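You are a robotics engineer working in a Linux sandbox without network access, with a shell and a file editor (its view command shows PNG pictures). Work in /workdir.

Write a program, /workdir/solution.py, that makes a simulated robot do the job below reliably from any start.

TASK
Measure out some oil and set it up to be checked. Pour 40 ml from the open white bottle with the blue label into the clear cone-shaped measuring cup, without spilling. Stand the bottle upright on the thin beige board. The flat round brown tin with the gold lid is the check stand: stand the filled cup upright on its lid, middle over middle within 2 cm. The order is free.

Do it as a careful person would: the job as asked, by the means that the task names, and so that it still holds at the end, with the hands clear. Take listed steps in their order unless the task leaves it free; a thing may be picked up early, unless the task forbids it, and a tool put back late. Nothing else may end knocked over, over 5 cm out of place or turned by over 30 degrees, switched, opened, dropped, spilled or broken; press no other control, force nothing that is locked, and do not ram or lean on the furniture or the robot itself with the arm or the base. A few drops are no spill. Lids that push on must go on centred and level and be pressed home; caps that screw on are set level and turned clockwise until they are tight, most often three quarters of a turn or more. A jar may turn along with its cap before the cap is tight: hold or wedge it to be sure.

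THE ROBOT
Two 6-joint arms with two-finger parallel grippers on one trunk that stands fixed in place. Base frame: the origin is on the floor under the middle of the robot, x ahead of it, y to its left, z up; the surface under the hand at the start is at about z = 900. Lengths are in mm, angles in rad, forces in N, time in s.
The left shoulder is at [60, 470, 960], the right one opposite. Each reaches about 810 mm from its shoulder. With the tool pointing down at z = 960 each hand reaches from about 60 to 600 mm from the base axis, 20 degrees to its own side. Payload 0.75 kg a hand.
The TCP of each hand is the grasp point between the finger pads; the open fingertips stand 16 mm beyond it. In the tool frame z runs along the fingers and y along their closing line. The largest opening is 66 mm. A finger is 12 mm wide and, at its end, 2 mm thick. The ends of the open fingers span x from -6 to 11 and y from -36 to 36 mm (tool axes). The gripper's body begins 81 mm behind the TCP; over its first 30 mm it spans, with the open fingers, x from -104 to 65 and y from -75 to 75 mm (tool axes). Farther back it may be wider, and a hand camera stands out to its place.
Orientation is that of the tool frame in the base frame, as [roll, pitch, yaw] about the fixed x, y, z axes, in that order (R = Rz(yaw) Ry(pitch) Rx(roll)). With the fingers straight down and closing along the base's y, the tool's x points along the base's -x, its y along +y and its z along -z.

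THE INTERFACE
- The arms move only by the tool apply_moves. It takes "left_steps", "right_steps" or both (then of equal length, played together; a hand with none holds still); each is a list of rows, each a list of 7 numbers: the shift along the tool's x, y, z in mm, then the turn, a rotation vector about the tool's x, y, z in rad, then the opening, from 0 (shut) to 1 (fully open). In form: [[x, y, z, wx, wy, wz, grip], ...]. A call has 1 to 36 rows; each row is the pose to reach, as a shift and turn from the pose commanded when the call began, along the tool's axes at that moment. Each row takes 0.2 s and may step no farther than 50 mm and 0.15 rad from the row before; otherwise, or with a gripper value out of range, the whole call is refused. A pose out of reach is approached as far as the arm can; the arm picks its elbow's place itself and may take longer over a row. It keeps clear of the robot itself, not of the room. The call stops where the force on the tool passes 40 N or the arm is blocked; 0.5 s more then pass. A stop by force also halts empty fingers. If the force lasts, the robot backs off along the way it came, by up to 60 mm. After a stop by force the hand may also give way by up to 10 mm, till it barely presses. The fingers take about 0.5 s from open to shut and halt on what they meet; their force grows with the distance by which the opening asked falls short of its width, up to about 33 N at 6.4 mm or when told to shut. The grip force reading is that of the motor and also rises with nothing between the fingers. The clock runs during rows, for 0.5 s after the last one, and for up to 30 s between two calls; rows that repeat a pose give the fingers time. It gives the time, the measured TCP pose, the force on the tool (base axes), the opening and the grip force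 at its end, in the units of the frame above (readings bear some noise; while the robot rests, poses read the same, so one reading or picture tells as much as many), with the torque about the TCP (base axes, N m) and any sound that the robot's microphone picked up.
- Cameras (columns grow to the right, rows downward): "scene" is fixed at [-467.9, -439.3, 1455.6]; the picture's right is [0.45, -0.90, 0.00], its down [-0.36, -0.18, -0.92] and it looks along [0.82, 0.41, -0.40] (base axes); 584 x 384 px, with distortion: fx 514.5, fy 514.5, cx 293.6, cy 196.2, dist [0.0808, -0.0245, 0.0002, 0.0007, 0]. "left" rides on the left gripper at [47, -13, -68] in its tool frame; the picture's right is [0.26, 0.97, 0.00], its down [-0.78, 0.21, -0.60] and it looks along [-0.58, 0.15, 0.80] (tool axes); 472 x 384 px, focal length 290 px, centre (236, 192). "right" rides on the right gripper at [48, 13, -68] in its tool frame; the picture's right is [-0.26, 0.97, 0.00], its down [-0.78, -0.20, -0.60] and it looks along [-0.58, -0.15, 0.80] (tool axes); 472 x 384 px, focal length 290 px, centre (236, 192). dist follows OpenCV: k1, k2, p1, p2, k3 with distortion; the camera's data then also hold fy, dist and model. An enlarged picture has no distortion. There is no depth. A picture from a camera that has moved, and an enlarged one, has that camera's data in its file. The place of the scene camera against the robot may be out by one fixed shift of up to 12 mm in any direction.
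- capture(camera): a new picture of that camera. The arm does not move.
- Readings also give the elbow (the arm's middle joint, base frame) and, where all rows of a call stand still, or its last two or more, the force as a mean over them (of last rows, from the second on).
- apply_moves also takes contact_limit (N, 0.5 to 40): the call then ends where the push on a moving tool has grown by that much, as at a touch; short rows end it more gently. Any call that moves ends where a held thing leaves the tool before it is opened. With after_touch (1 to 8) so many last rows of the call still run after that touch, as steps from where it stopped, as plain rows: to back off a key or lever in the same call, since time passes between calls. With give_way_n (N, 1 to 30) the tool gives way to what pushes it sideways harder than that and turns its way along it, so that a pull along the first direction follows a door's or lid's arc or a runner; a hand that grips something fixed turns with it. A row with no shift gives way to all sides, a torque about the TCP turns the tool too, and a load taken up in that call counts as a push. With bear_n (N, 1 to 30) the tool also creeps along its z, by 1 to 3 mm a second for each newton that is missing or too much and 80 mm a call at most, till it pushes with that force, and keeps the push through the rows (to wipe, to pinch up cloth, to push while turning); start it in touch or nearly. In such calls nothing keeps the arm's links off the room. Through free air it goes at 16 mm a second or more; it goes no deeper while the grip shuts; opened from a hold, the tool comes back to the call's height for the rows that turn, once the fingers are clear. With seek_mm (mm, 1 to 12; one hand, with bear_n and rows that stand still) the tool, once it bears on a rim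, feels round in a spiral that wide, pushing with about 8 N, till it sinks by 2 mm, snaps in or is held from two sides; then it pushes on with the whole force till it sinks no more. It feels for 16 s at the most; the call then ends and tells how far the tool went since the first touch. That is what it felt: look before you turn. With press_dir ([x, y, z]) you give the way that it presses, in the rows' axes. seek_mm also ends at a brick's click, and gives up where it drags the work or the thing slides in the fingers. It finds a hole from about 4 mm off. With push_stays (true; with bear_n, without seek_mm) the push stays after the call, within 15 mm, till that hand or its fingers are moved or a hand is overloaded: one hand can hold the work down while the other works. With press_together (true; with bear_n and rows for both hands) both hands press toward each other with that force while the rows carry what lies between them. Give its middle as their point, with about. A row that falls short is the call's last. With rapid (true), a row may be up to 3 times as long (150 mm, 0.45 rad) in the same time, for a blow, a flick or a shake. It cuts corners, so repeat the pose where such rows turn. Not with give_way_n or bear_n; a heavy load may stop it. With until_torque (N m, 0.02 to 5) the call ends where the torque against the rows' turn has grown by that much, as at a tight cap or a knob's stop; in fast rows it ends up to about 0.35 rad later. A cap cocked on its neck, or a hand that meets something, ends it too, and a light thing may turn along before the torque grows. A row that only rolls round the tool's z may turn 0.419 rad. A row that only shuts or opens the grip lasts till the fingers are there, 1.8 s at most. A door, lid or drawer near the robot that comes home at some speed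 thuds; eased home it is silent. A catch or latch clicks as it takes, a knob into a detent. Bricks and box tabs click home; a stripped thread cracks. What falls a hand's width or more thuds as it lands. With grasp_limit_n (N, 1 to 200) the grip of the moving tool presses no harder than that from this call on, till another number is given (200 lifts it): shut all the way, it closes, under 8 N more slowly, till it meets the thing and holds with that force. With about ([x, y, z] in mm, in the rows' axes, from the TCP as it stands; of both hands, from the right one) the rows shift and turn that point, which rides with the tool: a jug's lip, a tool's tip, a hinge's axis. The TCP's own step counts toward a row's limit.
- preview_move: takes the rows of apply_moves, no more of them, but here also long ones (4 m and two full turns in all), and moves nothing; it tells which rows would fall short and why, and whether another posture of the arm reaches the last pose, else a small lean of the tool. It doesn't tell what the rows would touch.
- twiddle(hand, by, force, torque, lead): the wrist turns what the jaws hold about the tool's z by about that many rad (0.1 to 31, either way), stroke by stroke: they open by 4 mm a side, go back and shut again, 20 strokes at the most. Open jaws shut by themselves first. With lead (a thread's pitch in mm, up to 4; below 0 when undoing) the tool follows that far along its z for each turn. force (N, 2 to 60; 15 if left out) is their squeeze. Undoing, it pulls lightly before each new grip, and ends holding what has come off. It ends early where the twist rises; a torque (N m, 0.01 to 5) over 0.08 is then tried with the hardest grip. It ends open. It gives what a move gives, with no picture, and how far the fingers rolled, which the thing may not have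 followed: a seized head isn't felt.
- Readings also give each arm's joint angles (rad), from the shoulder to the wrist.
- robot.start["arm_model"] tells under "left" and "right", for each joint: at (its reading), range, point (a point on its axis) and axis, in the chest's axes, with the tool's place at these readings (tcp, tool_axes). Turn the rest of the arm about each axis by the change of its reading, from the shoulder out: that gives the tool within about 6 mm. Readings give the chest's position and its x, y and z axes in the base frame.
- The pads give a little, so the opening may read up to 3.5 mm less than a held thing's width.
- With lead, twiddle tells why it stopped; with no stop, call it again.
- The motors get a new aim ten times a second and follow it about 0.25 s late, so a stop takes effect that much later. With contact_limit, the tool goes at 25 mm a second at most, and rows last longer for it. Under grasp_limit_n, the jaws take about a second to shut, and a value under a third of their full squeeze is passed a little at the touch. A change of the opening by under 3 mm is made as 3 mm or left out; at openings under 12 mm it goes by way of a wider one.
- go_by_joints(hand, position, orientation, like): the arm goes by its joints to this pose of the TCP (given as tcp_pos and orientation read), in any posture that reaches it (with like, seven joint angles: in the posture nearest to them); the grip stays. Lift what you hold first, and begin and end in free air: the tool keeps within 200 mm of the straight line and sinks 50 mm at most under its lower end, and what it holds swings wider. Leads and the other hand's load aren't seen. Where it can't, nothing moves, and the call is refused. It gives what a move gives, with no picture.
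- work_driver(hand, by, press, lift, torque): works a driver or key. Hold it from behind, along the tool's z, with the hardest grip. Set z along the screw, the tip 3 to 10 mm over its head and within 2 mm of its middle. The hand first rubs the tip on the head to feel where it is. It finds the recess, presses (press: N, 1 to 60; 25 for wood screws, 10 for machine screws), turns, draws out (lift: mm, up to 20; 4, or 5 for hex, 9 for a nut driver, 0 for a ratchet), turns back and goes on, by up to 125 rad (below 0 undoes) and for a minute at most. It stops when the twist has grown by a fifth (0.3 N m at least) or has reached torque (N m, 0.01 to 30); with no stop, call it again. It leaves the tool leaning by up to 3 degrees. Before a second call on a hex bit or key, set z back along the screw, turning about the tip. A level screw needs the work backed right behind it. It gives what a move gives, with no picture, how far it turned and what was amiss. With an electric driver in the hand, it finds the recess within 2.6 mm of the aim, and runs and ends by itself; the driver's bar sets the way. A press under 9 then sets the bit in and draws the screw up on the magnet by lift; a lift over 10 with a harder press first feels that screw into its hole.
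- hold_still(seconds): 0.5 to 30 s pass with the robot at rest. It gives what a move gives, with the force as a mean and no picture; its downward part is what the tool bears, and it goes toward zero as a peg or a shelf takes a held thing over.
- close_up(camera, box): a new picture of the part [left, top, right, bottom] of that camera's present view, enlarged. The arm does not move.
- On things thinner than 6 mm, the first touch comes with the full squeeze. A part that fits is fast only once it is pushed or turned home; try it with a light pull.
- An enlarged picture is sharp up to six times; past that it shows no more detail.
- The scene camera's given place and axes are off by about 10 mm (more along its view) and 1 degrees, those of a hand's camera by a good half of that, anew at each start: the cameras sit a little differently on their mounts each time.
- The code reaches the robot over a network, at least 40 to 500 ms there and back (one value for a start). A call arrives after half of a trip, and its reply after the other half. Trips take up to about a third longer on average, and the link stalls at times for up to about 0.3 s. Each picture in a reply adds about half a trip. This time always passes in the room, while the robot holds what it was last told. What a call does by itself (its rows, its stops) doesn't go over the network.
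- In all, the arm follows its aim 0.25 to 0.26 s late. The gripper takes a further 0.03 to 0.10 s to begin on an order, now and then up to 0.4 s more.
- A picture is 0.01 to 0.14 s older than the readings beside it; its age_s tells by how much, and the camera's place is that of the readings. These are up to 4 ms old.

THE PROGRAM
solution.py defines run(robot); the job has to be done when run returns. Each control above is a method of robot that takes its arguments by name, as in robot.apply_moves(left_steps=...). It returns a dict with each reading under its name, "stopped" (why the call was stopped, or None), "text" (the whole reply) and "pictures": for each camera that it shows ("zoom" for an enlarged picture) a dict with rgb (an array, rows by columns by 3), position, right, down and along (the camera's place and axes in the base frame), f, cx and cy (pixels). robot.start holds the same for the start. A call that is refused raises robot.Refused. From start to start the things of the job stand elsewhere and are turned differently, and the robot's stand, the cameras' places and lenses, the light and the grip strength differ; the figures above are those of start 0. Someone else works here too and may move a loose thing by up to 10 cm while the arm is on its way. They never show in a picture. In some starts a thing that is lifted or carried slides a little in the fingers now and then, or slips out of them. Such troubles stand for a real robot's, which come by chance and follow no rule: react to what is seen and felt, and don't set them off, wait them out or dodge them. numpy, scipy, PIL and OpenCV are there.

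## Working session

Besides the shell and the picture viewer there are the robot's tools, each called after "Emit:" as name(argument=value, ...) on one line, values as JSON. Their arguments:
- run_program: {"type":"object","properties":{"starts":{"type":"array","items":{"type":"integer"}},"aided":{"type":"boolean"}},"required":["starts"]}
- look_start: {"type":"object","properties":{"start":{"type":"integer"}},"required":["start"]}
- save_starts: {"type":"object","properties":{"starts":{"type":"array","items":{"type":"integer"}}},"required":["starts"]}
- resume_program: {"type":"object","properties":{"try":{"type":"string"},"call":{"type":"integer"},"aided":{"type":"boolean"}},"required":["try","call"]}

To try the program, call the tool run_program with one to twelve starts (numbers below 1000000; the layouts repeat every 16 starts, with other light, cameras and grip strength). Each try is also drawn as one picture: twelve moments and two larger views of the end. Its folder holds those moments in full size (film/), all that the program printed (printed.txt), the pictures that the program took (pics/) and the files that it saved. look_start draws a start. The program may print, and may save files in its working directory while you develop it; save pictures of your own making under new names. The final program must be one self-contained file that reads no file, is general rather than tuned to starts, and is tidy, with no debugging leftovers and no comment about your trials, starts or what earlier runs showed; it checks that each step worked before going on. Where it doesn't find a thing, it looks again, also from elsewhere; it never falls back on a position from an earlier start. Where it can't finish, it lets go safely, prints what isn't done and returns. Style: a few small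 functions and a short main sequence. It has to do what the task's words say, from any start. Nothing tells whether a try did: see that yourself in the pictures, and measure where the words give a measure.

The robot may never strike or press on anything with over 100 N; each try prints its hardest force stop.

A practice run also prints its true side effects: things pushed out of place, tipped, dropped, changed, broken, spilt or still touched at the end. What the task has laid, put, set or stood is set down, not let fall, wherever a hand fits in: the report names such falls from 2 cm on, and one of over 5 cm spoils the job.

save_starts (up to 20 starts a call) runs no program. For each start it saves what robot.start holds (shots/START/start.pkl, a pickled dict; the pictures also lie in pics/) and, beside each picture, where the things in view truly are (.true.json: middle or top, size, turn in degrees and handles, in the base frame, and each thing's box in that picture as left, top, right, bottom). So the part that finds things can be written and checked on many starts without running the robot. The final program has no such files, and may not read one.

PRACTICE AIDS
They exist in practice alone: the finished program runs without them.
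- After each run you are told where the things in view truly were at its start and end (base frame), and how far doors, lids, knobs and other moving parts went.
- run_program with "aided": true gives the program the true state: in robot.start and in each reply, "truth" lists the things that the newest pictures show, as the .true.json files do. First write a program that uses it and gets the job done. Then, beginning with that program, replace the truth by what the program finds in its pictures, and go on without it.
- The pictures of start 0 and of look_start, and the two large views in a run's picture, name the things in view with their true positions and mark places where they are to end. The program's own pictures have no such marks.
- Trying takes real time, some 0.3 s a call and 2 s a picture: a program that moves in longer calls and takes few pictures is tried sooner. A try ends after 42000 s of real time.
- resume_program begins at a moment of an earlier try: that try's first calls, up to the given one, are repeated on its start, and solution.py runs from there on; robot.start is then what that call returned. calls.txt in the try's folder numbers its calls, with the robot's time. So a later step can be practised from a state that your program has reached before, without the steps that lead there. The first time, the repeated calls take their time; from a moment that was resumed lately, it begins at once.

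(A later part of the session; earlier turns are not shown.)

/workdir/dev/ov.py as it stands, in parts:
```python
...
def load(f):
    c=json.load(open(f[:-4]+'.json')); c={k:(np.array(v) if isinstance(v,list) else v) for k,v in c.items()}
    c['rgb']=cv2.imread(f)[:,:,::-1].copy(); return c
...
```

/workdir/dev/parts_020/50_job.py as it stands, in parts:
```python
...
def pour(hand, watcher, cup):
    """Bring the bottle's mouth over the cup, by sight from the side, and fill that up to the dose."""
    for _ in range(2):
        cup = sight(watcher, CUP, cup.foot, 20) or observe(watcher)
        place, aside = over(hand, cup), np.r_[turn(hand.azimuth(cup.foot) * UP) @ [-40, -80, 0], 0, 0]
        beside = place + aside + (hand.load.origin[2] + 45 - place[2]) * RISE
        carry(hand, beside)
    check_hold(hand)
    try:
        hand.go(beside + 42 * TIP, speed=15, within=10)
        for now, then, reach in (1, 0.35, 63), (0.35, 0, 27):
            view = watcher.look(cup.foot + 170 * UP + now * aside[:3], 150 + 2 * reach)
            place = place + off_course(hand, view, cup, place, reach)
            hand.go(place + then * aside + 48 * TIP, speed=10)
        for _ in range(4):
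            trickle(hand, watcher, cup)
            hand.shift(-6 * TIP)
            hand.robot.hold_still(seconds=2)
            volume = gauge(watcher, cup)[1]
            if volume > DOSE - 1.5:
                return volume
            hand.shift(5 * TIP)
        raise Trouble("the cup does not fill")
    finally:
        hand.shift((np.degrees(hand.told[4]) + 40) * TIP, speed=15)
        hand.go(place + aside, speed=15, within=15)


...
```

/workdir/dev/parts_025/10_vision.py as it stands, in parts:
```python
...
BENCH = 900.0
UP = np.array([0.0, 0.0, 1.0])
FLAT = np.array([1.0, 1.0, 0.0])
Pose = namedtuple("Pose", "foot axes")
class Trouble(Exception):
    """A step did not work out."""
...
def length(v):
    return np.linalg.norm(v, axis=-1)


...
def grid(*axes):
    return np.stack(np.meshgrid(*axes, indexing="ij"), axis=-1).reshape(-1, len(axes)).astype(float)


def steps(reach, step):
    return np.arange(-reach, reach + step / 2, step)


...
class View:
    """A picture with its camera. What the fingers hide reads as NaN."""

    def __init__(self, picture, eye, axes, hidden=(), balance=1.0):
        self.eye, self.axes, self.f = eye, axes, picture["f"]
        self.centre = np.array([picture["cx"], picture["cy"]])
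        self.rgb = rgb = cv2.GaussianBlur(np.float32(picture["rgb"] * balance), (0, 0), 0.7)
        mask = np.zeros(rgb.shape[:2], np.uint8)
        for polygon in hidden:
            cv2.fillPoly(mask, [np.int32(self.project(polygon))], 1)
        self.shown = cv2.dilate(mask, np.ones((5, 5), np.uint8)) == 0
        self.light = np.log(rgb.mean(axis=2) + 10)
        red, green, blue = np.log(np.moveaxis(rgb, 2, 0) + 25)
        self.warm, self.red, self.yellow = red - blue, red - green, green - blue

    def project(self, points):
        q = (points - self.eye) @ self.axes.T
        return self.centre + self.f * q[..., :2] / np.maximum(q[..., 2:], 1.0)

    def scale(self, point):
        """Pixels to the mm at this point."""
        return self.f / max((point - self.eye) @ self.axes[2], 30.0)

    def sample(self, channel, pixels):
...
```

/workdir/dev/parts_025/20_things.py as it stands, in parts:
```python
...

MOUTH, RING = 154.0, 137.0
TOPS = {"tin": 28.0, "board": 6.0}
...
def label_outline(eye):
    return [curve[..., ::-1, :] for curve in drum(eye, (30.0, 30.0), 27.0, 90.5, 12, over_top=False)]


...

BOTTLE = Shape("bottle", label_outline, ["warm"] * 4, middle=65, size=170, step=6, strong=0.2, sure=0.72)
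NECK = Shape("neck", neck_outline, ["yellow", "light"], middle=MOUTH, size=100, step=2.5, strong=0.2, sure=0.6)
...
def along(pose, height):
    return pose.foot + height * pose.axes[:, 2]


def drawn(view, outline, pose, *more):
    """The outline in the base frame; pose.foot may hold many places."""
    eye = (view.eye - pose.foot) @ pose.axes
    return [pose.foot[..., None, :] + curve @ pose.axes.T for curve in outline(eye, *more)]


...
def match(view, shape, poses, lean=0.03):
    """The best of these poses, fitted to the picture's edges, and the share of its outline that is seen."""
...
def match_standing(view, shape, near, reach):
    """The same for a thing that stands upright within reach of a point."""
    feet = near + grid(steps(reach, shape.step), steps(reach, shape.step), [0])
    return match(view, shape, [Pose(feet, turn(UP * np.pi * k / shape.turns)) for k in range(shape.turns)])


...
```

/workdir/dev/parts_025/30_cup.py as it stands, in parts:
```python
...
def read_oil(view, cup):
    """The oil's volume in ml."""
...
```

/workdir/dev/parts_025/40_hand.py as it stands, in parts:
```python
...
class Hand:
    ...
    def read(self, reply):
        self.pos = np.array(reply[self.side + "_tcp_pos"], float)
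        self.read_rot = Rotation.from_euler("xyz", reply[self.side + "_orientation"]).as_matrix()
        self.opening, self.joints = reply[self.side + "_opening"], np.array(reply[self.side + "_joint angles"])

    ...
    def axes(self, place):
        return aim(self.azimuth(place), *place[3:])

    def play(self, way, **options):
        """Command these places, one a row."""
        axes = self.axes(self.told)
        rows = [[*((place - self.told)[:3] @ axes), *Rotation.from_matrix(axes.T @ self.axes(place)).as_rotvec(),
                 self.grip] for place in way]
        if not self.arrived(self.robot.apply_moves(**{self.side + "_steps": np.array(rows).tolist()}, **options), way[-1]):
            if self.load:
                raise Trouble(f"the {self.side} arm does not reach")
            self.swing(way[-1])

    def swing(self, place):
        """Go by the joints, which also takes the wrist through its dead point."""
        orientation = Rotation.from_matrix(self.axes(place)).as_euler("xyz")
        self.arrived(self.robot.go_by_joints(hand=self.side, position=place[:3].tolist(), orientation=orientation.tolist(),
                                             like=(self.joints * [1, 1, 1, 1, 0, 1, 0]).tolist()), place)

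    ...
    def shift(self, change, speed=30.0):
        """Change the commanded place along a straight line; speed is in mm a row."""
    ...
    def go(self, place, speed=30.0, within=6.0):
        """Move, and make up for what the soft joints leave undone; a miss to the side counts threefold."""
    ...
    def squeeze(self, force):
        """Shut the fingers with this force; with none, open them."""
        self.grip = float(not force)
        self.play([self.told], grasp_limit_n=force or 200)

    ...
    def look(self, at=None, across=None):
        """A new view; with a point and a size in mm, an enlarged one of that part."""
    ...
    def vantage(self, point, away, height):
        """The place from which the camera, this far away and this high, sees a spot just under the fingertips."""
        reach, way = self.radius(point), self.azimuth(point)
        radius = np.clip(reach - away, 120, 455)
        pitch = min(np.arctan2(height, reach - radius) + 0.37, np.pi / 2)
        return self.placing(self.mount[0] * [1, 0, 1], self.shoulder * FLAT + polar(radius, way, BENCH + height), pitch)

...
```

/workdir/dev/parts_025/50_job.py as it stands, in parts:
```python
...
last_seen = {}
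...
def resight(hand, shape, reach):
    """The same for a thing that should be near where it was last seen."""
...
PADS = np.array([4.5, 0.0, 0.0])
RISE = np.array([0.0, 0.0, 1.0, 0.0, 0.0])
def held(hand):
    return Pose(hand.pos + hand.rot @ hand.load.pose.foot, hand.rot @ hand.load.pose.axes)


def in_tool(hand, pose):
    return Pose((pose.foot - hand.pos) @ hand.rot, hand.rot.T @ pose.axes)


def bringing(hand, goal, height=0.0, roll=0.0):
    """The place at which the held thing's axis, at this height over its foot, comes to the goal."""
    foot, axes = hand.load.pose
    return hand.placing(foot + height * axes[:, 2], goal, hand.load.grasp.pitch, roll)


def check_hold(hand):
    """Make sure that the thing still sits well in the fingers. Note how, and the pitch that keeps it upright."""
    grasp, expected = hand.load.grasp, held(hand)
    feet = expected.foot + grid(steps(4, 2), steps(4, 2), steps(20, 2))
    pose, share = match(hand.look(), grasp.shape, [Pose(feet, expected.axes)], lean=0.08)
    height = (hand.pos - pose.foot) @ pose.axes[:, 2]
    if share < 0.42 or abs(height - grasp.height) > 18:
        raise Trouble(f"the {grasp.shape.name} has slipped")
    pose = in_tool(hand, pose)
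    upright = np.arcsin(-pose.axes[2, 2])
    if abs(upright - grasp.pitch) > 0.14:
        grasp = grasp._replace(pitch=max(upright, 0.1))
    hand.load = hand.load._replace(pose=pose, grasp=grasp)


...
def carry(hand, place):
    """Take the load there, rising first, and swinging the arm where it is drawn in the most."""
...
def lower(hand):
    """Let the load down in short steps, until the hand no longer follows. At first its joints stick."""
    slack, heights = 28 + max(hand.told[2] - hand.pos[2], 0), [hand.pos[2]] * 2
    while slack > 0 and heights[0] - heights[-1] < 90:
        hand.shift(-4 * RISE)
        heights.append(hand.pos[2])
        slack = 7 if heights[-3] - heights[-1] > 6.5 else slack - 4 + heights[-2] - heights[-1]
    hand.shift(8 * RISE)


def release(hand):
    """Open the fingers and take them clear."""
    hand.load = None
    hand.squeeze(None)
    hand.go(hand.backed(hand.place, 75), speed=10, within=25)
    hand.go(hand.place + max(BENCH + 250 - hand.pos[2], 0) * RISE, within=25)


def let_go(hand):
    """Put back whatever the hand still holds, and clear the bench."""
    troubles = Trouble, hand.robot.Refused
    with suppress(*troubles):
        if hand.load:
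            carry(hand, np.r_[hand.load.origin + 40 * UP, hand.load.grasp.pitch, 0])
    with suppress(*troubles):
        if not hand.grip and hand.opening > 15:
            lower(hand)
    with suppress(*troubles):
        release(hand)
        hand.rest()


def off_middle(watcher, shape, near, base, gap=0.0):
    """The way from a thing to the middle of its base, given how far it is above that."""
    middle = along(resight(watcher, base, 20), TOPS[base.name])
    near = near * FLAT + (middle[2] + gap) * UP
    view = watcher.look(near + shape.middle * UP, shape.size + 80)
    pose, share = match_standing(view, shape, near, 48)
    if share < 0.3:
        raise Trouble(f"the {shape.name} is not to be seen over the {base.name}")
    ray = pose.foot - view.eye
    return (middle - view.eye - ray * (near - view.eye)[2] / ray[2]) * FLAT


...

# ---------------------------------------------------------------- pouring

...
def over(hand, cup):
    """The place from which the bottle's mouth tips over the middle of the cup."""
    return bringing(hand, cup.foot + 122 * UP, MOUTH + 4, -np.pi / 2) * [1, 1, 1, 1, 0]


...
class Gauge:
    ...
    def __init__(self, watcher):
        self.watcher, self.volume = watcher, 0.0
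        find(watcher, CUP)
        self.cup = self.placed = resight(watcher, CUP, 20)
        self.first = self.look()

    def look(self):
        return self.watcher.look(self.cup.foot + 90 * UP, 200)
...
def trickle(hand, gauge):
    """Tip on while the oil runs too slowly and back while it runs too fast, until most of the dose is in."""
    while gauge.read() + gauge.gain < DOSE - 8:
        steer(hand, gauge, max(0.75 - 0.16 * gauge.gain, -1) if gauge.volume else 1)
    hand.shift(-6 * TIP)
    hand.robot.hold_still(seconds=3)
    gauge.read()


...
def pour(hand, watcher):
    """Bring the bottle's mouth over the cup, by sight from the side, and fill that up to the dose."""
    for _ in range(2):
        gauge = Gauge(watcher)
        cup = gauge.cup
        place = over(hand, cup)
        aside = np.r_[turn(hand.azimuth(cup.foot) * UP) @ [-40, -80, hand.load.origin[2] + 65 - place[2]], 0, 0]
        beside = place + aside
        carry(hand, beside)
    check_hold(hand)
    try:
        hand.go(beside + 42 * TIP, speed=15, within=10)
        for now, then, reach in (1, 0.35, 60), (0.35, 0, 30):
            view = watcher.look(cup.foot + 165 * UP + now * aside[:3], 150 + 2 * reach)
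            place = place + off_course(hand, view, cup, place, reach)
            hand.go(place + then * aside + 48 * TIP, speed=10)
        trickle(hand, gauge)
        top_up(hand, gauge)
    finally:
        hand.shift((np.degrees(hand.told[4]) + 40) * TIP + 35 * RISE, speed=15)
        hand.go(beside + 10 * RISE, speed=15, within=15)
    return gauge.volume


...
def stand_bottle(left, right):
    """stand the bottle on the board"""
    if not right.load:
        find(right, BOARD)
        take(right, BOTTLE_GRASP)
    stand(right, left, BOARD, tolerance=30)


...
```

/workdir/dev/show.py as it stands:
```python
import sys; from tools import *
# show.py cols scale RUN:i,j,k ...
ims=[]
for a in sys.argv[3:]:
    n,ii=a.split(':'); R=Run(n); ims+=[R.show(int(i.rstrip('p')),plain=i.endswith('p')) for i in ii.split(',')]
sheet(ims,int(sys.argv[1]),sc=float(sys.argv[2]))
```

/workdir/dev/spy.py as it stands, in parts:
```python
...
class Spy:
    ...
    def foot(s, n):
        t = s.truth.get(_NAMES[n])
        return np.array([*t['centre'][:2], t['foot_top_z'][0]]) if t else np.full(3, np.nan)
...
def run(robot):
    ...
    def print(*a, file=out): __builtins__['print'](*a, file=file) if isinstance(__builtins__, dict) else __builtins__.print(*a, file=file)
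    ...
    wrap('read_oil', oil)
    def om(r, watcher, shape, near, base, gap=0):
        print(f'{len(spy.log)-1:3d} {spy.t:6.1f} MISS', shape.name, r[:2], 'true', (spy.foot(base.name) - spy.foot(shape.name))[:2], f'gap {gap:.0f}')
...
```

```bash
cd /workdir/dev; cat > edit1.py <<'EOF'
import re
def sub(f,a,b):
    s=open('parts/'+f).read(); assert s.count(a)==1,(f,a,s.count(a)); open('parts/'+f,'w').write(s.replace(a,b))
EOF
cat > e_1.py <<'EOF'
from edit1 import sub
V,T,C,H,J='10_vision.py','20_things.py','30_cup.py','40_hand.py','50_job.py'
sub(V,'''        mask = np.zeros(rgb.shape[:2], np.uint8)
        for polygon in hidden:
            cv2.fillPoly(mask, [np.int32(self.project(polygon))], 1)
        self.shown = cv2.dilate(mask, np.ones((5, 5), np.uint8)) == 0
        self.light = np.log(rgb.mean(axis=2) + 10)
        red, green, blue = np.log(np.moveaxis(rgb, 2, 0) + 25)
        self.warm, self.red, self.yellow = red - blue, red - green, green - blue
''','''        self.light = np.log(rgb.mean(axis=2) + 10)
        red, green, blue = np.log(np.moveaxis(rgb, 2, 0) + 25)
        self.warm, self.red, self.yellow = red - blue, red - green, green - blue
        self.not_blue = np.minimum(self.warm, 0.05)
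        self.shown = np.ones(rgb.shape[:2], bool)
        for polygon in hidden:
            self.hide(polygon)

    def hide(self, polygon):
        mask = cv2.fillPoly(np.zeros(self.shown.shape, np.uint8), [np.int32(self.project(polygon))], 1)
        self.shown &= cv2.dilate(mask, np.ones((5, 5), np.uint8)) == 0
''')
sub(V,'What the fingers hide reads as NaN.','What is hidden, as by the fingers, reads as NaN.')
sub(T,'MOUTH, RING = 154.0, 137.0','MOUTH, RING = 158.0, 141.0')
sub(T,'(30.0, 30.0), 27.0, 90.5, 12','(30.0, 30.0), 31.0, 94.5, 12')
sub(T,'label_outline, ["warm"] * 4','label_outline, ["not_blue"] * 4')
sub(H,'''            self.swing(way[-1])

''','''            if length((way[-1] - self.place) * [1, 1, 1, 100, 100]) > 30:
                self.swing(way[-1])

''')
sub(J,'''    height = (hand.pos - pose.foot) @ pose.axes[:, 2]
    if share < 0.42 or abs(height - grasp.height) > 18:
        raise Trouble(f"the {grasp.shape.name} has slipped")
    pose = in_tool(hand, pose)
''','''    pose = in_tool(hand, pose)
    if share < 0.42 or length((along(pose, grasp.height) - PADS) * [1, 0, 1]) > 13:
        raise Trouble(f"the {grasp.shape.name} has slipped")
''')
sub(J,'''    """Let the load down in short steps, until the hand no longer follows. At first its joints stick."""
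    slack, heights = 28 + max(hand.told[2] - hand.pos[2], 0), [hand.pos[2]] * 2
    while slack > 0 and heights[0] - heights[-1] < 90:
''','''    """Let the load down in short steps, until the hand no longer follows or slides on it. At first its joints stick."""
    slack, heights, width = 28 + max(hand.told[2] - hand.pos[2], 0), [hand.pos[2]] * 2, hand.opening
    while slack > 0 and heights[0] - heights[-1] < 100 and width - hand.opening < 0.8:
''')
sub(J,'''    hand.squeeze(None)
    hand.go(hand.backed''','''    hand.squeeze(None)
    hand.shift(8 * RISE)
    hand.go(hand.backed''')
sub(J,'''            carry(hand, np.r_[hand.load.origin + 40 * UP, hand.load.grasp.pitch, 0])
''','''            home = hand.load.origin
            height = np.clip(length((home - hand.pos) * FLAT), 40, 65)
            carry(hand, np.r_[home + height * UP, hand.load.grasp.pitch, 0])
''')
s=open('parts/'+J).read()
a,b=s.index('def off_middle'),s.index('# ---------------------------------------------------------------- pouring')
s=s[:a]+'''def off_middle(watcher, shape, base, seat, gap=0.0):
    """The way from a thing to the middle of its base, given about that base's pose and how far the thing is above it."""
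    near = along(seat, TOPS[base.name]) + gap * UP
    view = watcher.look(near + shape.middle / 2 * UP, base.size + 20)
    pose, share = match_standing(view, shape, near, 48)
    view.hide(np.vstack(drawn(view, drum, pose, (33, 33), 0, 2 * shape.middle, 1, True)))
    seat, base_share = match(view, base, [Pose(seat.foot + grid(steps(21, 7), steps(21, 7), [0]), seat.axes)])
    if min(share - shape.sure, base_share - base.sure) < -0.17:
        raise Trouble(f"the {shape.name} is not to be seen over the {base.name}")
    to_middle, ray = along(seat, TOPS[base.name]) - view.eye, pose.foot - view.eye
    return (to_middle - ray * (to_middle[2] + gap) / ray[2]) * FLAT


def stand(hand, watcher, base, tolerance):
    """Stand the load on the middle of the base, as the other hand's camera shows the two."""
    shape, goal = hand.load.grasp.shape, last_seen[base.name] * FLAT + (BENCH + TOPS[base.name]) * UP
    carry(hand, bringing(hand, goal + 75 * UP))
    check_hold(hand)
    watcher.go(watcher.vantage(goal, 300, 260), speed=45, within=40)
    resight(watcher, base, 140)
    seat = resight(watcher, base, 20)
    place = bringing(hand, goal + 25 * UP)
    hand.go(place, speed=10, within=10)
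    miss = off_middle(watcher, shape, base, seat, gap=held(hand).foot[2] - goal[2])
    for _ in range(3):
        hand.go(place, speed=10, within=10)
        place = place + np.r_[miss, 0, 0]
        hand.go(place, speed=10, within=5)
        lower(hand)
        miss = off_middle(watcher, shape, base, seat)
        if length(miss) < 8:
            break
    if length(miss) < tolerance:
        last_seen[shape.name] = held(hand).foot
        release(hand)
        miss = off_middle(watcher, shape, base, seat)
    if length(miss) >= tolerance:
        raise Trouble(f"the {shape.name} is off the middle of the {base.name}")
    print(f"The {shape.name} stands on the {base.name}, {length(miss):.0f} mm from its middle.")


'''+s[b:]
open('parts/'+J,'w').write(s)
sub(J,'cup.foot + 122 * UP','cup.foot + 127 * UP')
sub(J,'DOSE - 8:','DOSE - 12:')
sub(J,'''        self.watcher, self.volume = watcher, 0.0
''','''        self.watcher = watcher
''')
sub(J,'''        self.first = self.look()
''','''        self.first = self.look()
        self.volume = read_oil(self.first, self.cup)
''')
sub(J,'tolerance=30','tolerance=22')
sub(J,'view = watcher.look(cup.foot + 165 * UP','view = watcher.look(cup.foot + 170 * UP')
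EOF
python e_1.py; python - <<'EOF'
s=open('/workdir/dev/spy.py').read()
s=s.replace("def om(r, watcher, shape, near, base, gap=0):","def om(r, watcher, shape, base, seat, gap=0):")
open('/workdir/dev/spy.py','w').write(s)
EOF
./build.sh dev/spy.py; cat det.sh
```

```text
#!/bin/bash
# det.sh RUN from to
awk -v a=$2 -v b=$3 '$1>=a && $1<=b && !/ oil 0.0 /' /workdir/runs/$1/detail.txt | sed -E 's/measure_out\//M\//; s/stand_bottle\//B\//; s/stand_cup\//C\//; s/\/sight//; s/ +/ /g; s/^ ?([0-9]+) [0-9.]+ /\1 /; s/\[ /[/g'
```

Emit:
run_program(starts=[50,12,14,49,52,53], aided=true)

```text
start 50: the program ran to its end; ended at 266 s after 281 calls; force stops 0; side effects: none; picture: runs/026_start50/film.png
truly, at the start (base frame, mm): oil bottle middle [389.0, -113.0, 979.0], turned -142.0 degrees; measuring cup middle [296.0, 20.0, 938.0], turned -26.0 degrees; batch board middle [404.0, -356.0, 903.0], turned 100.0 degrees; wax tin middle [417.0, 285.0, 914.0], turned 27.0 degrees; lid middle [300.0, -80.0, 908.0], turned -90.0 degrees; door panel middle [644.0, 378.0, 963.0], turned -90.0 degrees; hinge arm middle [547.0, -279.0, 940.0], turned to -0.0 degrees (shut 0.0, open 100.0); door panel middle [644.0, 381.0, 945.0], turned -91.0 degrees; door panel middle [645.0, 387.0, 927.0], turned -89.0 degrees; door panel middle [645.0, 390.0, 909.0], turned -90.0 degrees; cup hinge middle [565.0, -278.0, 910.0], turned -88.0 degrees; hinge arm middle [547.0, -361.0, 940.0], turned to -0.0 degrees (shut 0.0, open 100.0)
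truly, at the end (base frame, mm): oil bottle middle [440.0, -376.0, 985.0], turned -168.0 degrees; measuring cup middle [422.0, 285.0, 966.0], turned 6.0 degrees; batch board middle [404.0, -356.0, 903.0], turned 100.0 degrees; wax tin middle [417.0, 285.0, 914.0], turned 27.0 degrees; lid middle [300.0, -80.0, 908.0], turned -90.0 degrees; door panel middle [644.0, 378.0, 963.0], turned -90.0 degrees; door panel middle [644.0, 381.0, 945.0], turned -91.0 degrees; door panel middle [645.0, 387.0, 927.0], turned -89.0 degrees; door panel middle [645.0, 390.0, 909.0], turned -90.0 degrees; bored door panel middle [640.0, -15.0, 909.0], turned -89.0 degrees; hinge arm middle [547.0, -279.0, 940.0], turned to -0.0 degrees (shut 0.0, open 100.0); counter reset button middle [804.0, 300.0, 1175.0], slid to -0.0 (shut 0.0, open 5.0)
truly, parts that move: hinge arm turns from 0 (shut) to 100 (open) degrees: -0 at the start, -0 to -0 on the way, -0 at the end; hinge arm turns from 0 (shut) to 100 (open) degrees: -0 at the start, -0 to -0 on the way, -0 at the end; hinge arm turns from 0 (shut) to 100 (open) degrees: -0 at the start, -0 to -0 on the way, -0 at the end; hinge arm turns from 0 (shut) to 100 (open) degrees: -0 at the start, -0 to -0 on the way, -0 at the end; hinge arm turns from 0 (shut) to 100 (open) degrees: -0 at the start, -0 to -0 on the way, -0 at the end; air valve lever turns from 0 (shut) to 90 (open) degrees: 90 at the start, 90 to 90 on the way, 90 at the end; pressure knob turns from 0 (shut) to 180 (open) degrees: 120 at the start, 120 to 120 on the way, 120 at the end; gauge needle turns from 0 (shut) to 270 (open) degrees: 162 at the start, 162 to 162 on the way, 162 at the end
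171 The cup holds 39 ml.
201 The bottle stands on the board, 5 mm from its middle.
281 The cup stands on the tin, 5 mm from its middle.

start 12: the program ran to its end; ended at 319 s after 257 calls; force stops 0; side effects: none; picture: runs/026_start12/film.png
truly, at the start (base frame, mm): oil bottle middle [408.0, -151.0, 979.0], turned 15.0 degrees; measuring cup middle [438.0, 68.0, 938.0], turned -122.0 degrees; batch board middle [409.0, -374.0, 903.0], turned -116.0 degrees; wax tin middle [316.0, 42.0, 914.0], turned 91.0 degrees; lid middle [300.0, -130.0, 908.0], turned -90.0 degrees; hinge arm middle [547.0, -329.0, 940.0], turned to -0.0 degrees (shut 0.0, open 100.0); door panel middle [644.0, 328.0, 963.0], turned -90.0 degrees; door panel middle [644.0, 331.0, 945.0], turned -91.0 degrees; door panel middle [645.0, 337.0, 927.0], turned -89.0 degrees
truly, at the end (base frame, mm): oil bottle middle [412.0, -376.0, 985.0], turned -24.0 degrees; measuring cup middle [318.0, 53.0, 966.0], turned -138.0 degrees; batch board middle [409.0, -374.0, 903.0], turned -116.0 degrees; wax tin middle [311.0, 50.0, 914.0], turned 89.0 degrees; lid middle [300.0, -130.0, 908.0], turned -90.0 degrees; hinge arm middle [547.0, -329.0, 940.0], turned to -0.0 degrees (shut 0.0, open 100.0)
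truly, parts that move: hinge arm turns from 0 (shut) to 100 (open) degrees: -0 at the start, -0 to -0 on the way, -0 at the end; hinge arm turns from 0 (shut) to 100 (open) degrees: -0 at the start, -0 to -0 on the way, -0 at the end; hinge arm turns from 0 (shut) to 100 (open) degrees: -0 at the start, -0 to -0 on the way, -0 at the end; drill head slides from 0 (shut) to 192 (open) mm: -0 at the start, -0 to -0 on the way, -0 at the end; third depth wheel turns from 0 (shut) to 180 (open) degrees: 180 at the start, 180 to 180 on the way, 180 at the end; hinge arm turns from 0 (shut) to 100 (open) degrees: -0 at the start, -0 to -0 on the way, -0 at the end; second cup bit turns from 0 (shut) to 360 (open) degrees: 0 at the start, 0 to 0 on the way, 0 at the end; second boring head slides from 0 (shut) to 192 (open) mm: -0 at the start, -0 to -0 on the way, -0 at the end
171 The cup holds 40 ml.
199 The bottle stands on the board, 7 mm from its middle.
257 The cup stands on the tin, 8 mm from its middle.

start 14: the program ran to its end; ended at 417 s after 343 calls; force stops 0; side effects: none; picture: runs/026_start14/film.png
truly, at the start (base frame, mm): oil bottle middle [467.0, -180.0, 979.0], turned 122.0 degrees; measuring cup middle [448.0, -17.0, 938.0], turned 164.0 degrees; batch board middle [438.0, -296.0, 903.0], turned -179.0 degrees; wax tin middle [336.0, 191.0, 914.0], turned -123.0 degrees; lid middle [300.0, -30.0, 908.0], turned -90.0 degrees; hinge arm middle [547.0, -229.0, 940.0], turned to -0.0 degrees (shut 0.0, open 100.0); door panel middle [644.0, 428.0, 963.0], turned -90.0 degrees; door panel middle [644.0, 431.0, 945.0], turned -91.0 degrees; hinge arm middle [547.0, -311.0, 940.0], turned to -0.0 degrees (shut 0.0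, open 100.0); cup hinge middle [565.0, -228.0, 910.0], turned -88.0 degrees; door panel middle [645.0, 437.0, 927.0], turned -89.0 degrees; door panel middle [645.0, 440.0, 909.0], turned -90.0 degrees
truly, at the end (base frame, mm): oil bottle middle [439.0, -289.0, 985.0], turned 124.0 degrees; measuring cup middle [339.0, 194.0, 966.0], turned 170.0 degrees; batch board middle [438.0, -296.0, 903.0], turned -179.0 degrees; wax tin middle [336.0, 191.0, 914.0], turned -123.0 degrees; lid middle [300.0, -30.0, 908.0], turned -90.0 degrees; hinge arm middle [547.0, -229.0, 940.0], turned to -0.0 degrees (shut 0.0, open 100.0); door panel middle [644.0, 428.0, 963.0], turned -90.0 degrees; door panel middle [644.0, 431.0, 945.0], turned -91.0 degrees
truly, parts that move: hinge arm turns from 0 (shut) to 100 (open) degrees: -0 at the start, -0 to -0 on the way, -0 at the end; hinge arm turns from 0 (shut) to 100 (open) degrees: -0 at the start, -0 to -0 on the way, -0 at the end; hinge arm turns from 0 (shut) to 100 (open) degrees: -0 at the start, -0 to -0 on the way, -0 at the end; hinge arm turns from 0 (shut) to 100 (open) degrees: -0 at the start, -0 to -0 on the way, -0 at the end; hinge arm turns from 0 (shut) to 100 (open) degrees: -0 at the start, -0 to -0 on the way, -0 at the end; hinge arm turns from 0 (shut) to 100 (open) degrees: -0 at the start, -0 to -0 on the way, -0 at the end; gauge needle turns from 0 (shut) to 270 (open) degrees: 162 at the start, 162 to 162 on the way, 162 at the end; air valve lever turns from 0 (shut) to 90 (open) degrees: 90 at the start, 90 to 90 on the way, 90 at the end
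33 Trouble: the bottle has slipped out of the fingers.
220 The cup holds 39 ml.
289 The bottle stands on the board, 5 mm from its middle.
343 The cup stands on the tin, 4 mm from its middle.

start 49: the program ran to its end; ended at 731 s after 510 calls; force stops 0; side effects: oil bottle tipped; spilled 58 ml or g; something was spilt; picture: runs/026_start49/film.png
truly, at the start (base frame, mm): oil bottle middle [428.0, -139.0, 979.0], turned -135.0 degrees; measuring cup middle [393.0, -36.0, 938.0], turned -120.0 degrees; batch board middle [332.0, -409.0, 903.0], turned 63.0 degrees; wax tin middle [365.0, 156.0, 914.0], turned -15.0 degrees; lid middle [300.0, -130.0, 908.0], turned -90.0 degrees; hinge arm middle [547.0, -329.0, 940.0], turned to -0.0 degrees (shut 0.0, open 100.0); hinge arm middle [547.0, -411.0, 940.0], turned to -0.0 degrees (shut 0.0, open 100.0); cup hinge middle [565.0, -328.0, 910.0], turned -88.0 degrees; door panel middle [644.0, 328.0, 963.0], turned -90.0 degrees; hinge arm middle [625.0, -329.0, 940.0], turned to -0.0 degrees (shut 0.0, open 100.0); door panel middle [644.0, 331.0, 945.0], turned -91.0 degrees; cup hinge middle [565.0, -412.0, 910.0], turned -93.0 degrees; door panel middle [645.0, 337.0, 927.0], turned -89.0 degrees
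truly, at the end (base frame, mm): oil bottle middle [476.0, -26.0, 929.0], turned 146.0 degrees; measuring cup middle [389.0, -33.0, 938.0], turned -122.0 degrees; batch board middle [332.0, -409.0, 903.0], turned 63.0 degrees; wax tin middle [365.0, 156.0, 914.0], turned -15.0 degrees; hinge arm middle [547.0, -411.0, 940.0], turned to -0.0 degrees (shut 0.0, open 100.0); second cup bit middle [395.0, 809.0, 1102.0], turned to 0.0 degrees (shut 0.0, open 360.0); hinge arm middle [547.0, -329.0, 940.0], turned to -0.0 degrees (shut 0.0, open 100.0); second boring head middle [394.0, 809.0, 1290.0], slid to -0.0 (shut 0.0, open 192.0); cup hinge middle [565.0, -412.0, 910.0], turned -93.0 degrees; cup hinge middle [565.0, -328.0, 910.0], turned -88.0 degrees; hinge arm middle [625.0, -412.0, 940.0], turned to -0.0 degrees (shut 0.0, open 100.0); hinge arm middle [625.0, -329.0, 940.0], turned to -0.0 degrees (shut 0.0, open 100.0); door panel middle [644.0, 328.0, 963.0], turned -90.0 degrees; cup hinge middle [643.0, -412.0, 910.0], turned -90.0 degrees; door panel middle [644.0, 331.0, 945.0], turned -91.0 degrees; lid middle [300.0, -130.0, 908.0], turned -90.0 degrees
truly, parts that move: hinge arm turns from 0 (shut) to 100 (open) degrees: -0 at the start, -0 to -0 on the way, -0 at the end; hinge arm turns from 0 (shut) to 100 (open) degrees: -0 at the start, -0 to -0 on the way, -0 at the end; hinge arm turns from 0 (shut) to 100 (open) degrees: -0 at the start, -0 to -0 on the way, -0 at the end; hinge arm turns from 0 (shut) to 100 (open) degrees: -0 at the start, -0 to -0 on the way, -0 at the end; hinge arm turns from 0 (shut) to 100 (open) degrees: -0 at the start, -0 to -0 on the way, -0 at the end; air valve lever turns from 0 (shut) to 90 (open) degrees: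 90 at the start, 90 to 90 on the way, 90 at the end; emergency stop button slides from 0 (shut) to 12 (open) mm: 0 at the start, 0 to 0 on the way, 0 at the end; mains switch turns from 0 (shut) to 90 (open) degrees: 90 at the start, 90 to 90 on the way, 90 at the end
170 The cup holds 40 ml.
175 Trouble: the board is no longer where it was.
224 Trouble: the fingers missed the bottle.
270 Trouble: the bottle is not to be seen.
316 Trouble: the bottle is not to be seen.
362 Trouble: the bottle is not to be seen.
408 Trouble: the bottle is not to be seen.
454 Trouble: the bottle is not to be seen.
500 Trouble: the bottle is not to be seen.
510 Not done: stand the bottle on the board.
510 Not done: stand the cup on the tin.

start 52: the program ran to its end; ended at 367 s after 338 calls; force stops 0; side effects: none; picture: runs/026_start52/film.png
truly, at the start (base frame, mm): oil bottle middle [431.0, -175.0, 979.0], turned -69.0 degrees; measuring cup middle [439.0, -41.0, 938.0], turned 84.0 degrees; batch board middle [358.0, -307.0, 903.0], turned 88.0 degrees; wax tin middle [407.0, 131.0, 914.0], turned 90.0 degrees; lid middle [300.0, -130.0, 908.0], turned -90.0 degrees; hinge arm middle [547.0, -329.0, 940.0], turned to -0.0 degrees (shut 0.0, open 100.0); cup hinge middle [565.0, -328.0, 910.0], turned -88.0 degrees; hinge arm middle [547.0, -411.0, 940.0], turned to -0.0 degrees (shut 0.0, open 100.0); hinge arm middle [625.0, -329.0, 940.0], turned to -0.0 degrees (shut 0.0, open 100.0); door panel middle [644.0, 328.0, 963.0], turned -90.0 degrees; cup hinge middle [565.0, -412.0, 910.0], turned -93.0 degrees; door panel middle [644.0, 331.0, 945.0], turned -91.0 degrees; door panel middle [645.0, 337.0, 927.0], turned -89.0 degrees
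truly, at the end (base frame, mm): oil bottle middle [355.0, -305.0, 985.0], turned -78.0 degrees; measuring cup middle [412.0, 134.0, 966.0], turned 89.0 degrees; batch board middle [358.0, -307.0, 903.0], turned 88.0 degrees; wax tin middle [407.0, 131.0, 914.0], turned 90.0 degrees; lid middle [300.0, -130.0, 908.0], turned -90.0 degrees; door panel middle [644.0, 328.0, 963.0], turned -90.0 degrees; door panel middle [644.0, 331.0, 945.0], turned -91.0 degrees; door panel middle [645.0, 337.0, 927.0], turned -89.0 degrees; door panel middle [645.0, 340.0, 909.0], turned -90.0 degrees; hinge arm middle [547.0, -329.0, 940.0], turned to -0.0 degrees (shut 0.0, open 100.0); bored door panel middle [640.0, -65.0, 909.0], turned -89.0 degrees; first head switch middle [799.0, 175.0, 1085.0], turned to 90.0 degrees (shut 0.0, open 90.0); second head switch middle [799.0, 115.0, 1085.0], turned to 90.0 degrees (shut 0.0, open 90.0); counter reset button middle [804.0, 250.0, 1175.0], slid to -0.0 (shut 0.0, open 5.0)
truly, parts that move: hinge arm turns from 0 (shut) to 100 (open) degrees: -0 at the start, -0 to -0 on the way, -0 at the end; hinge arm turns from 0 (shut) to 100 (open) degrees: -0 at the start, -0 to -0 on the way, -0 at the end; hinge arm turns from 0 (shut) to 100 (open) degrees: -0 at the start, -0 to -0 on the way, -0 at the end; drill bit turns from 0 (shut) to 360 (open) degrees: 0 at the start, 0 to 0 on the way, 0 at the end; drill head slides from 0 (shut) to 192 (open) mm: -0 at the start, -0 to -0 on the way, -0 at the end; hinge arm turns from 0 (shut) to 100 (open) degrees: -0 at the start, -0 to -0 on the way, -0 at the end; hinge arm turns from 0 (shut) to 100 (open) degrees: -0 at the start, -0 to -0 on the way, -0 at the end; air valve lever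 turns from 0 (shut) to 90 (open) degrees: 90 at the start, 90 to 90 on the way, 90 at the end
184 The cup holds 41 ml.
187 Trouble: the bottle has slipped.
280 The bottle stands on the board, 2 mm from its middle.
338 The cup stands on the tin, 6 mm from its middle.

start 53: the program ran to its end; ended at 383 s after 289 calls; force stops 0; side effects: none; picture: runs/026_start53/film.png
truly, at the start (base frame, mm): oil bottle middle [432.0, -154.0, 979.0], turned -121.0 degrees; measuring cup middle [516.0, -38.0, 938.0], turned 117.0 degrees; batch board middle [425.0, -341.0, 903.0], turned 26.0 degrees; wax tin middle [363.0, 110.0, 914.0], turned 84.0 degrees; lid middle [350.0, -130.0, 908.0], turned -90.0 degrees; hinge arm middle [597.0, -329.0, 940.0], turned to -0.0 degrees (shut 0.0, open 100.0); cup hinge middle [615.0, -328.0, 910.0], turned -88.0 degrees; hinge arm middle [597.0, -411.0, 940.0], turned to -0.0 degrees (shut 0.0, open 100.0)
truly, at the end (base frame, mm): oil bottle middle [420.0, -341.0, 985.0], turned -139.0 degrees; measuring cup middle [366.0, 111.0, 966.0], turned 112.0 degrees; batch board middle [425.0, -341.0, 903.0], turned 26.0 degrees; wax tin middle [363.0, 110.0, 914.0], turned 84.0 degrees; lid middle [350.0, -130.0, 908.0], turned -90.0 degrees; door panel middle [694.0, 328.0, 963.0], turned -90.0 degrees
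truly, parts that move: hinge arm turns from 0 (shut) to 100 (open) degrees: -0 at the start, -0 to -0 on the way, -0 at the end; hinge arm turns from 0 (shut) to 100 (open) degrees: -0 at the start, -0 to -0 on the way, -0 at the end; hinge arm turns from 0 (shut) to 100 (open) degrees: -0 at the start, -0 to -0 on the way, -0 at the end; hinge arm turns from 0 (shut) to 100 (open) degrees: -0 at the start, -0 to -0 on the way, -0 at the end; hinge arm turns from 0 (shut) to 100 (open) degrees: -0 at the start, -0 to -0 on the way, -0 at the end; hinge arm turns from 0 (shut) to 100 (open) degrees: -0 at the start, -0 to -0 on the way, -0 at the end; pressure knob turns from 0 (shut) to 180 (open) degrees: 120 at the start, 120 to 120 on the way, 120 at the end; second head switch turns from 0 (shut) to 90 (open) degrees: 90 at the start, 90 to 90 on the way, 90 at the end
20 Trouble: the bottle is no longer where it was.
188 The cup holds 40 ml.
239 The bottle stands on the board, 5 mm from its middle.
289 The cup stands on the tin, 3 mm from its middle.
```

```bash
cd /workdir/dev; ./det.sh 026_start50 171 202 | cut -c1-140; echo; ./det.sh 026_start49 170 226 | cut -c1-140; echo; ./det.sh 026_start52 184 190 | cut -c1-140;  echo; ./det.sh 026_start53 1 40 | cut -c1-140
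```

```text
171 The cup holds 39 ml.
174 B/stand/check_hold bottle 0.76 [403.6 -368.4 984.4] err [5.6 11.6 -7.6] tilt 1.0
176 B/stand board 0.60 [393.5 -313.8 905.1] err [-10.5 42.2 5.1] tilt 7.4
177 B/stand board 0.65 [394.8 -318.3 902.8] err [-9.2 37.7 2.8] tilt 10.5
179 B/stand/off_middle bottle 0.84 [382.5 -384. 906.8] err [-19.5 -5. -36.2] tilt 3.5
179 B/stand/off_middle board 0.62 [396.3 -326.9 900.1] err [-7.7 29.1 0.1] tilt 13.9
179 MISS bottle [32.3 5.5] true [2. 23.] gap 30
196 B/stand/off_middle bottle 0.71 [421.1 -380. 869. ] err [-18.9 -4. -37. ] tilt 2.5
196 B/stand/off_middle board 0.67 [396.3 -324.3 901.2] err [-7.7 31.7 1.2] tilt 13.8
196 MISS bottle [1. -1.8] true [-36. 20.] gap 0
201 B/stand/off_middle bottle 0.89 [419.5 -378.1 869.7] err [-20.5 -2.1 -36.3] tilt 2.9
201 B/stand/off_middle board 0.64 [397.2 -328.7 899.4] err [-6.8 27.3 -0.6] tilt 13.9
201 MISS bottle [1.7 -4.3] true [-36. 20.] gap 0
201 The bottle stands on the board, 5 mm from its middle.

170 The cup holds 40 ml.
173 B/stand/check_hold bottle 0.72 [325.9 -408.5 985.1] err [7.9 -7.5 3.1] tilt 4.1
175 B/stand board 0.40 [361.7 -533.3 882.6] err [29.7 -124.3 -17.4] tilt 2.3
175 Trouble: the board is no longer where it was.
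209 B/find board 1.02 [336.9 -400.7 904.9] err [4.9 8.3 4.9] tilt 3.8
211 B/take/find bottle 0.95 [441.7 -135.5 897.8] err [1.7 -0.5 -2.2] tilt 1.1
213 B/take bottle 1.00 [466.8 -180.5 903.4] err [26.8 -45.5 3.4] tilt 0.8
215 B/take bottle 0.84 [485. -164.2 908. ] err [45. -29.2 8. ] tilt 0.6
217 B/take bottle 0.86 [479. -158.5 907.6] err [29. -27.5 7.6] tilt 3.7
220 B/take bottle 0.74 [488.3 -149.6 914.3] err [24.3 -27.6 17.3] tilt 7.6
222 B/take bottle 0.65 [513.5 -130.8 916.9] err [24.5 -23.8 23.9] tilt 3.1
224 Trouble: the fingers missed the bottle.

184 The cup holds 41 ml.
187 B/stand/check_hold bottle 0.27 [361.3 -295.3 1001.1] err [29.3 19.7 34.1] tilt 10.5
187 Trouble: the bottle has slipped.

4 M/find board 0.52 [340.9 88. 924.8] err [-84.1 429. 24.8] tilt 0.8
6 M/find board 1.00 [409.5 -349.1 894.9] err [-15.5 -8.1 -5.1] tilt 3.3
8 M/find board 1.00 [421.6 -340.1 901.9] err [-3.4 0.9 1.9] tilt 0.2
10 M/find cup 0.69 [506.9 -34.5 890.1] err [-9.1 3.5 -9.9] tilt 2.3
12 M/find cup 0.85 [502.6 -24.8 894.7] err [-13.4 13.2 -5.3] tilt 1.4
14 M/take/find bottle 0.82 [440.8 -154.2 892.3] err [8.8 -0.2 -7.7] tilt 1.8
16 M/take/find bottle 0.91 [430.8 -157.1 891.5] err [-1.2 -3.1 -8.5] tilt 0.7
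18 M/take bottle 0.83 [478.2 -158.2 892.9] err [46.2 -4.2 -7.1] tilt 0.7
20 M/take bottle 0.43 [517.7 -125. 891.4] err [85.7 29. -8.6] tilt 1.5
20 Trouble: the bottle is no longer where it was.
34 M/find board 1.00 [417.4 -343.7 898.5] err [-7.6 -2.7 -1.5] tilt 1.4
36 M/find cup 0.89 [506. -25.3 899.4] err [-10. 12.7 -0.6] tilt 0.2
38 M/take/find bottle 0.89 [435.8 -155.8 897.6] err [3.8 -1.8 -2.4] tilt 1.5
40 M/take bottle 0.92 [450.2 -165.5 891.3] err [18.2 -11.5 -8.7] tilt 1.0
```

```bash
cd /workdir/dev; python show.py 3 1 026_start50:176,177,179,196 026_start49:175 026_start52:187 >/dev/null
```

```text
(no output)
```

View /workdir/dev/v.png

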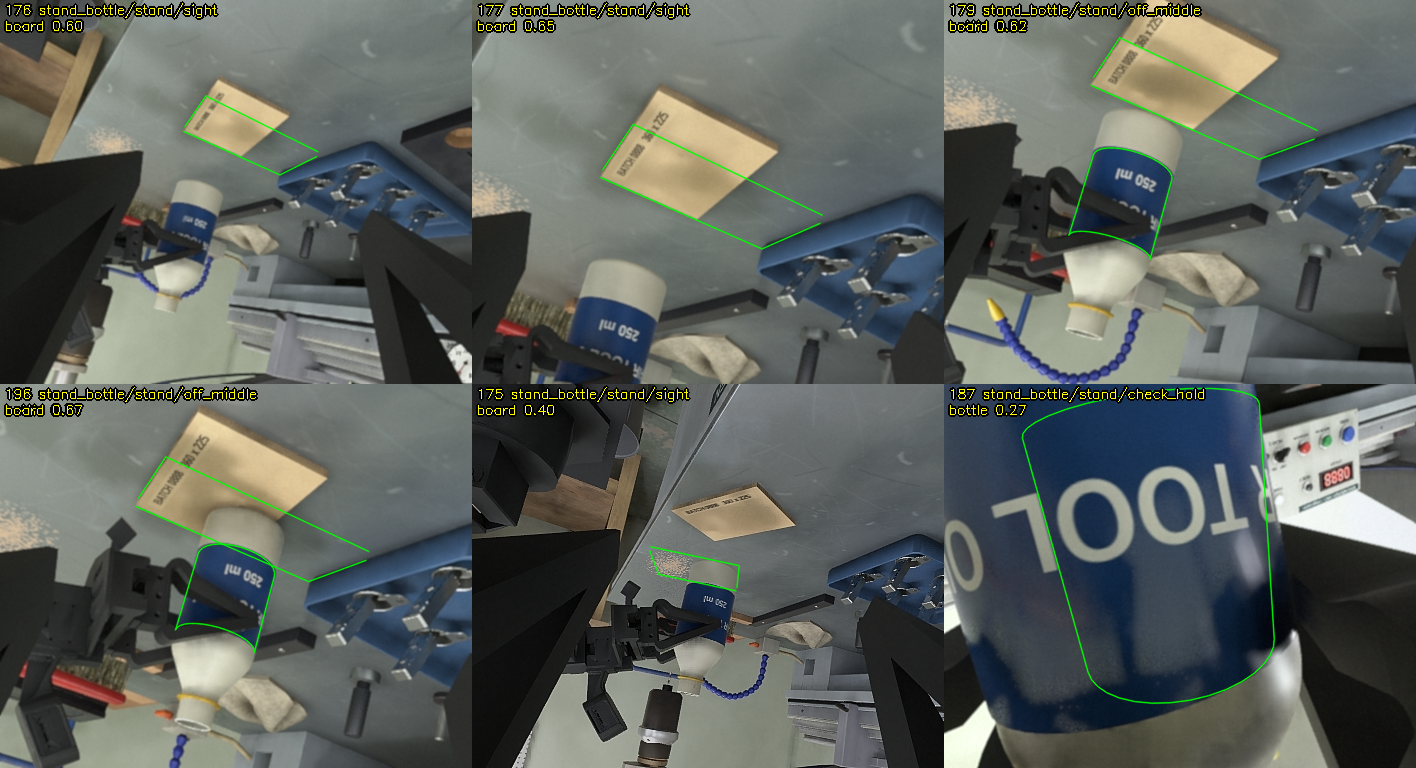

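```bash
cd /workdir/dev; python show.py 4 0.75 026_start49:213,215,217,220 026_start53:18,20 026_start52:187p >/dev/null; cat moves.py | head -20; python moves.py 026_start49 210 220 | cut -c1-200;  python moves.py 026_start53 15 20 | cut -c1-200
```

```text
import sys; from tools import *
log=pickle.load(open((glob.glob(f'/workdir/runs/{sys.argv[1]}') or glob.glob(f'/workdir/runs/{sys.argv[1]}*'))[0]+'/log.pkl','rb')); a=int(sys.argv[2]); b=int(sys.argv[3]) if len(sys.argv)>3 else len(log)
H=hands(log[0]['r']); np.set_printoptions(precision=1)
for i,e in list(enumerate(log))[a:b+1]:
    if e['call']=='go_by_joints': e=dict(e,call='apply_moves',kw={e['kw']['hand']+'_steps':[[0,0,0]]})
    if e['call']!='apply_moves': print(i,e['tag'],e['call']); continue
    s='left' if 'left_steps' in e['kw'] else 'right'; r=e['r']; h=H[s]; h.read(r); rows=e['kw'][s+'_steps']
    print(i,'%.1f'%r['t'],e['tag'],s[0],len(rows),np.array(rows[-1][:3]),'->',h.pos,np.degrees(h.place[3:]),'lag',h.pos-e['told'][:3],'op',h.opening,r[s+'_gripper_force'],'F',np.array(r[s+'_wrist_force']),r['stopped'] or '',r.get('sound') or r.get('sounds') or '')
210 291.7 stand_bottle/take/find/go r 7 [-108.6  148.4   15. ] -> [ 319.7 -269.3 1083.7] [65.6  5.3] lag [-3.3 -4.1 -4.7] op 65.5 0.1 F [-9.2 -7.  -7.8]  
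211 stand_bottle/take/find/sight close_up
212 295.0 stand_bottle/take/go r 8 [-22.6  27.1  96.9] -> [ 358.9 -204.7 1012.9] [10.1  5.2] lag [0.3 1.2 0.8] op 65.5 0.0 F [2.4 0.5 7.1]  
213 stand_bottle/take/sight close_up
214 297.5 stand_bottle/take/go r 3 [ -2.3 -46.2  27.7] -> [ 405.9 -222.6 1000.4] [11.7  5.2] lag [-3.6 -0.1 -5.3] op 65.5 0.1 F [-10.7  -6.2  -1.1]  
215 stand_bottle/take/sight close_up
216 300.1 stand_bottle/take/go r 4 [-12.5   3.6  48.9] -> [ 444.7 -193.6 1001.9] [11.3  4.5] lag [-4.5 -2.3 -6.9] op 65.5 0.3 F [-12.   -8.    1.1]  
217 stand_bottle/take/sight close_up
218 302.3 stand_bottle/take/go r 2 [-4.1  5.8 21.6] -> [ 460.9 -177.3 1002.4] [14.4  5.9] lag [-3.1 -3.3 -7. ] op 65.5 0.3 F [-10.5  -8.6   0.4]  
219 303.6 stand_bottle/take/go r 1 [-0.1  1.7 -0.2] -> [ 460.9 -176.2 1001.7] [14.7  6.1] lag [-2.  -3.5 -8. ] op 65.5 0.1 F [-9.3 -9.2  0. ]  
220 stand_bottle/take/sight close_up
15 25.6 measure_out/take/find/go r 4 [ 68.5 -76.9  43.2] -> [ 306.1 -258.8 1084.6] [67.4  0.4] lag [ 0.3  3.7 -9.3] op 66.0 0.0 F [9.1 8.8 7.3]  
16 measure_out/take/find/sight close_up
17 28.9 measure_out/take/go r 8 [-16.   -2.7  94.3] -> [ 347.9 -230.3 1015.7] [12.2  0.3] lag [-0.5 -0.1  1.1] op 66.0 0.1 F [ 1.  -1.4  7.9]  
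18 measure_out/take/sight close_up
19 31.5 measure_out/take/go r 5 [  5.  -23.5  78. ] -> [ 417.4 -202.3  987.3] [14.1 -0.4] lag [-4.  -2.2 -6.6] op 66.0 0.0 F [-10.   -6.5   2.9]  
20 measure_out/take/sight close_up
```

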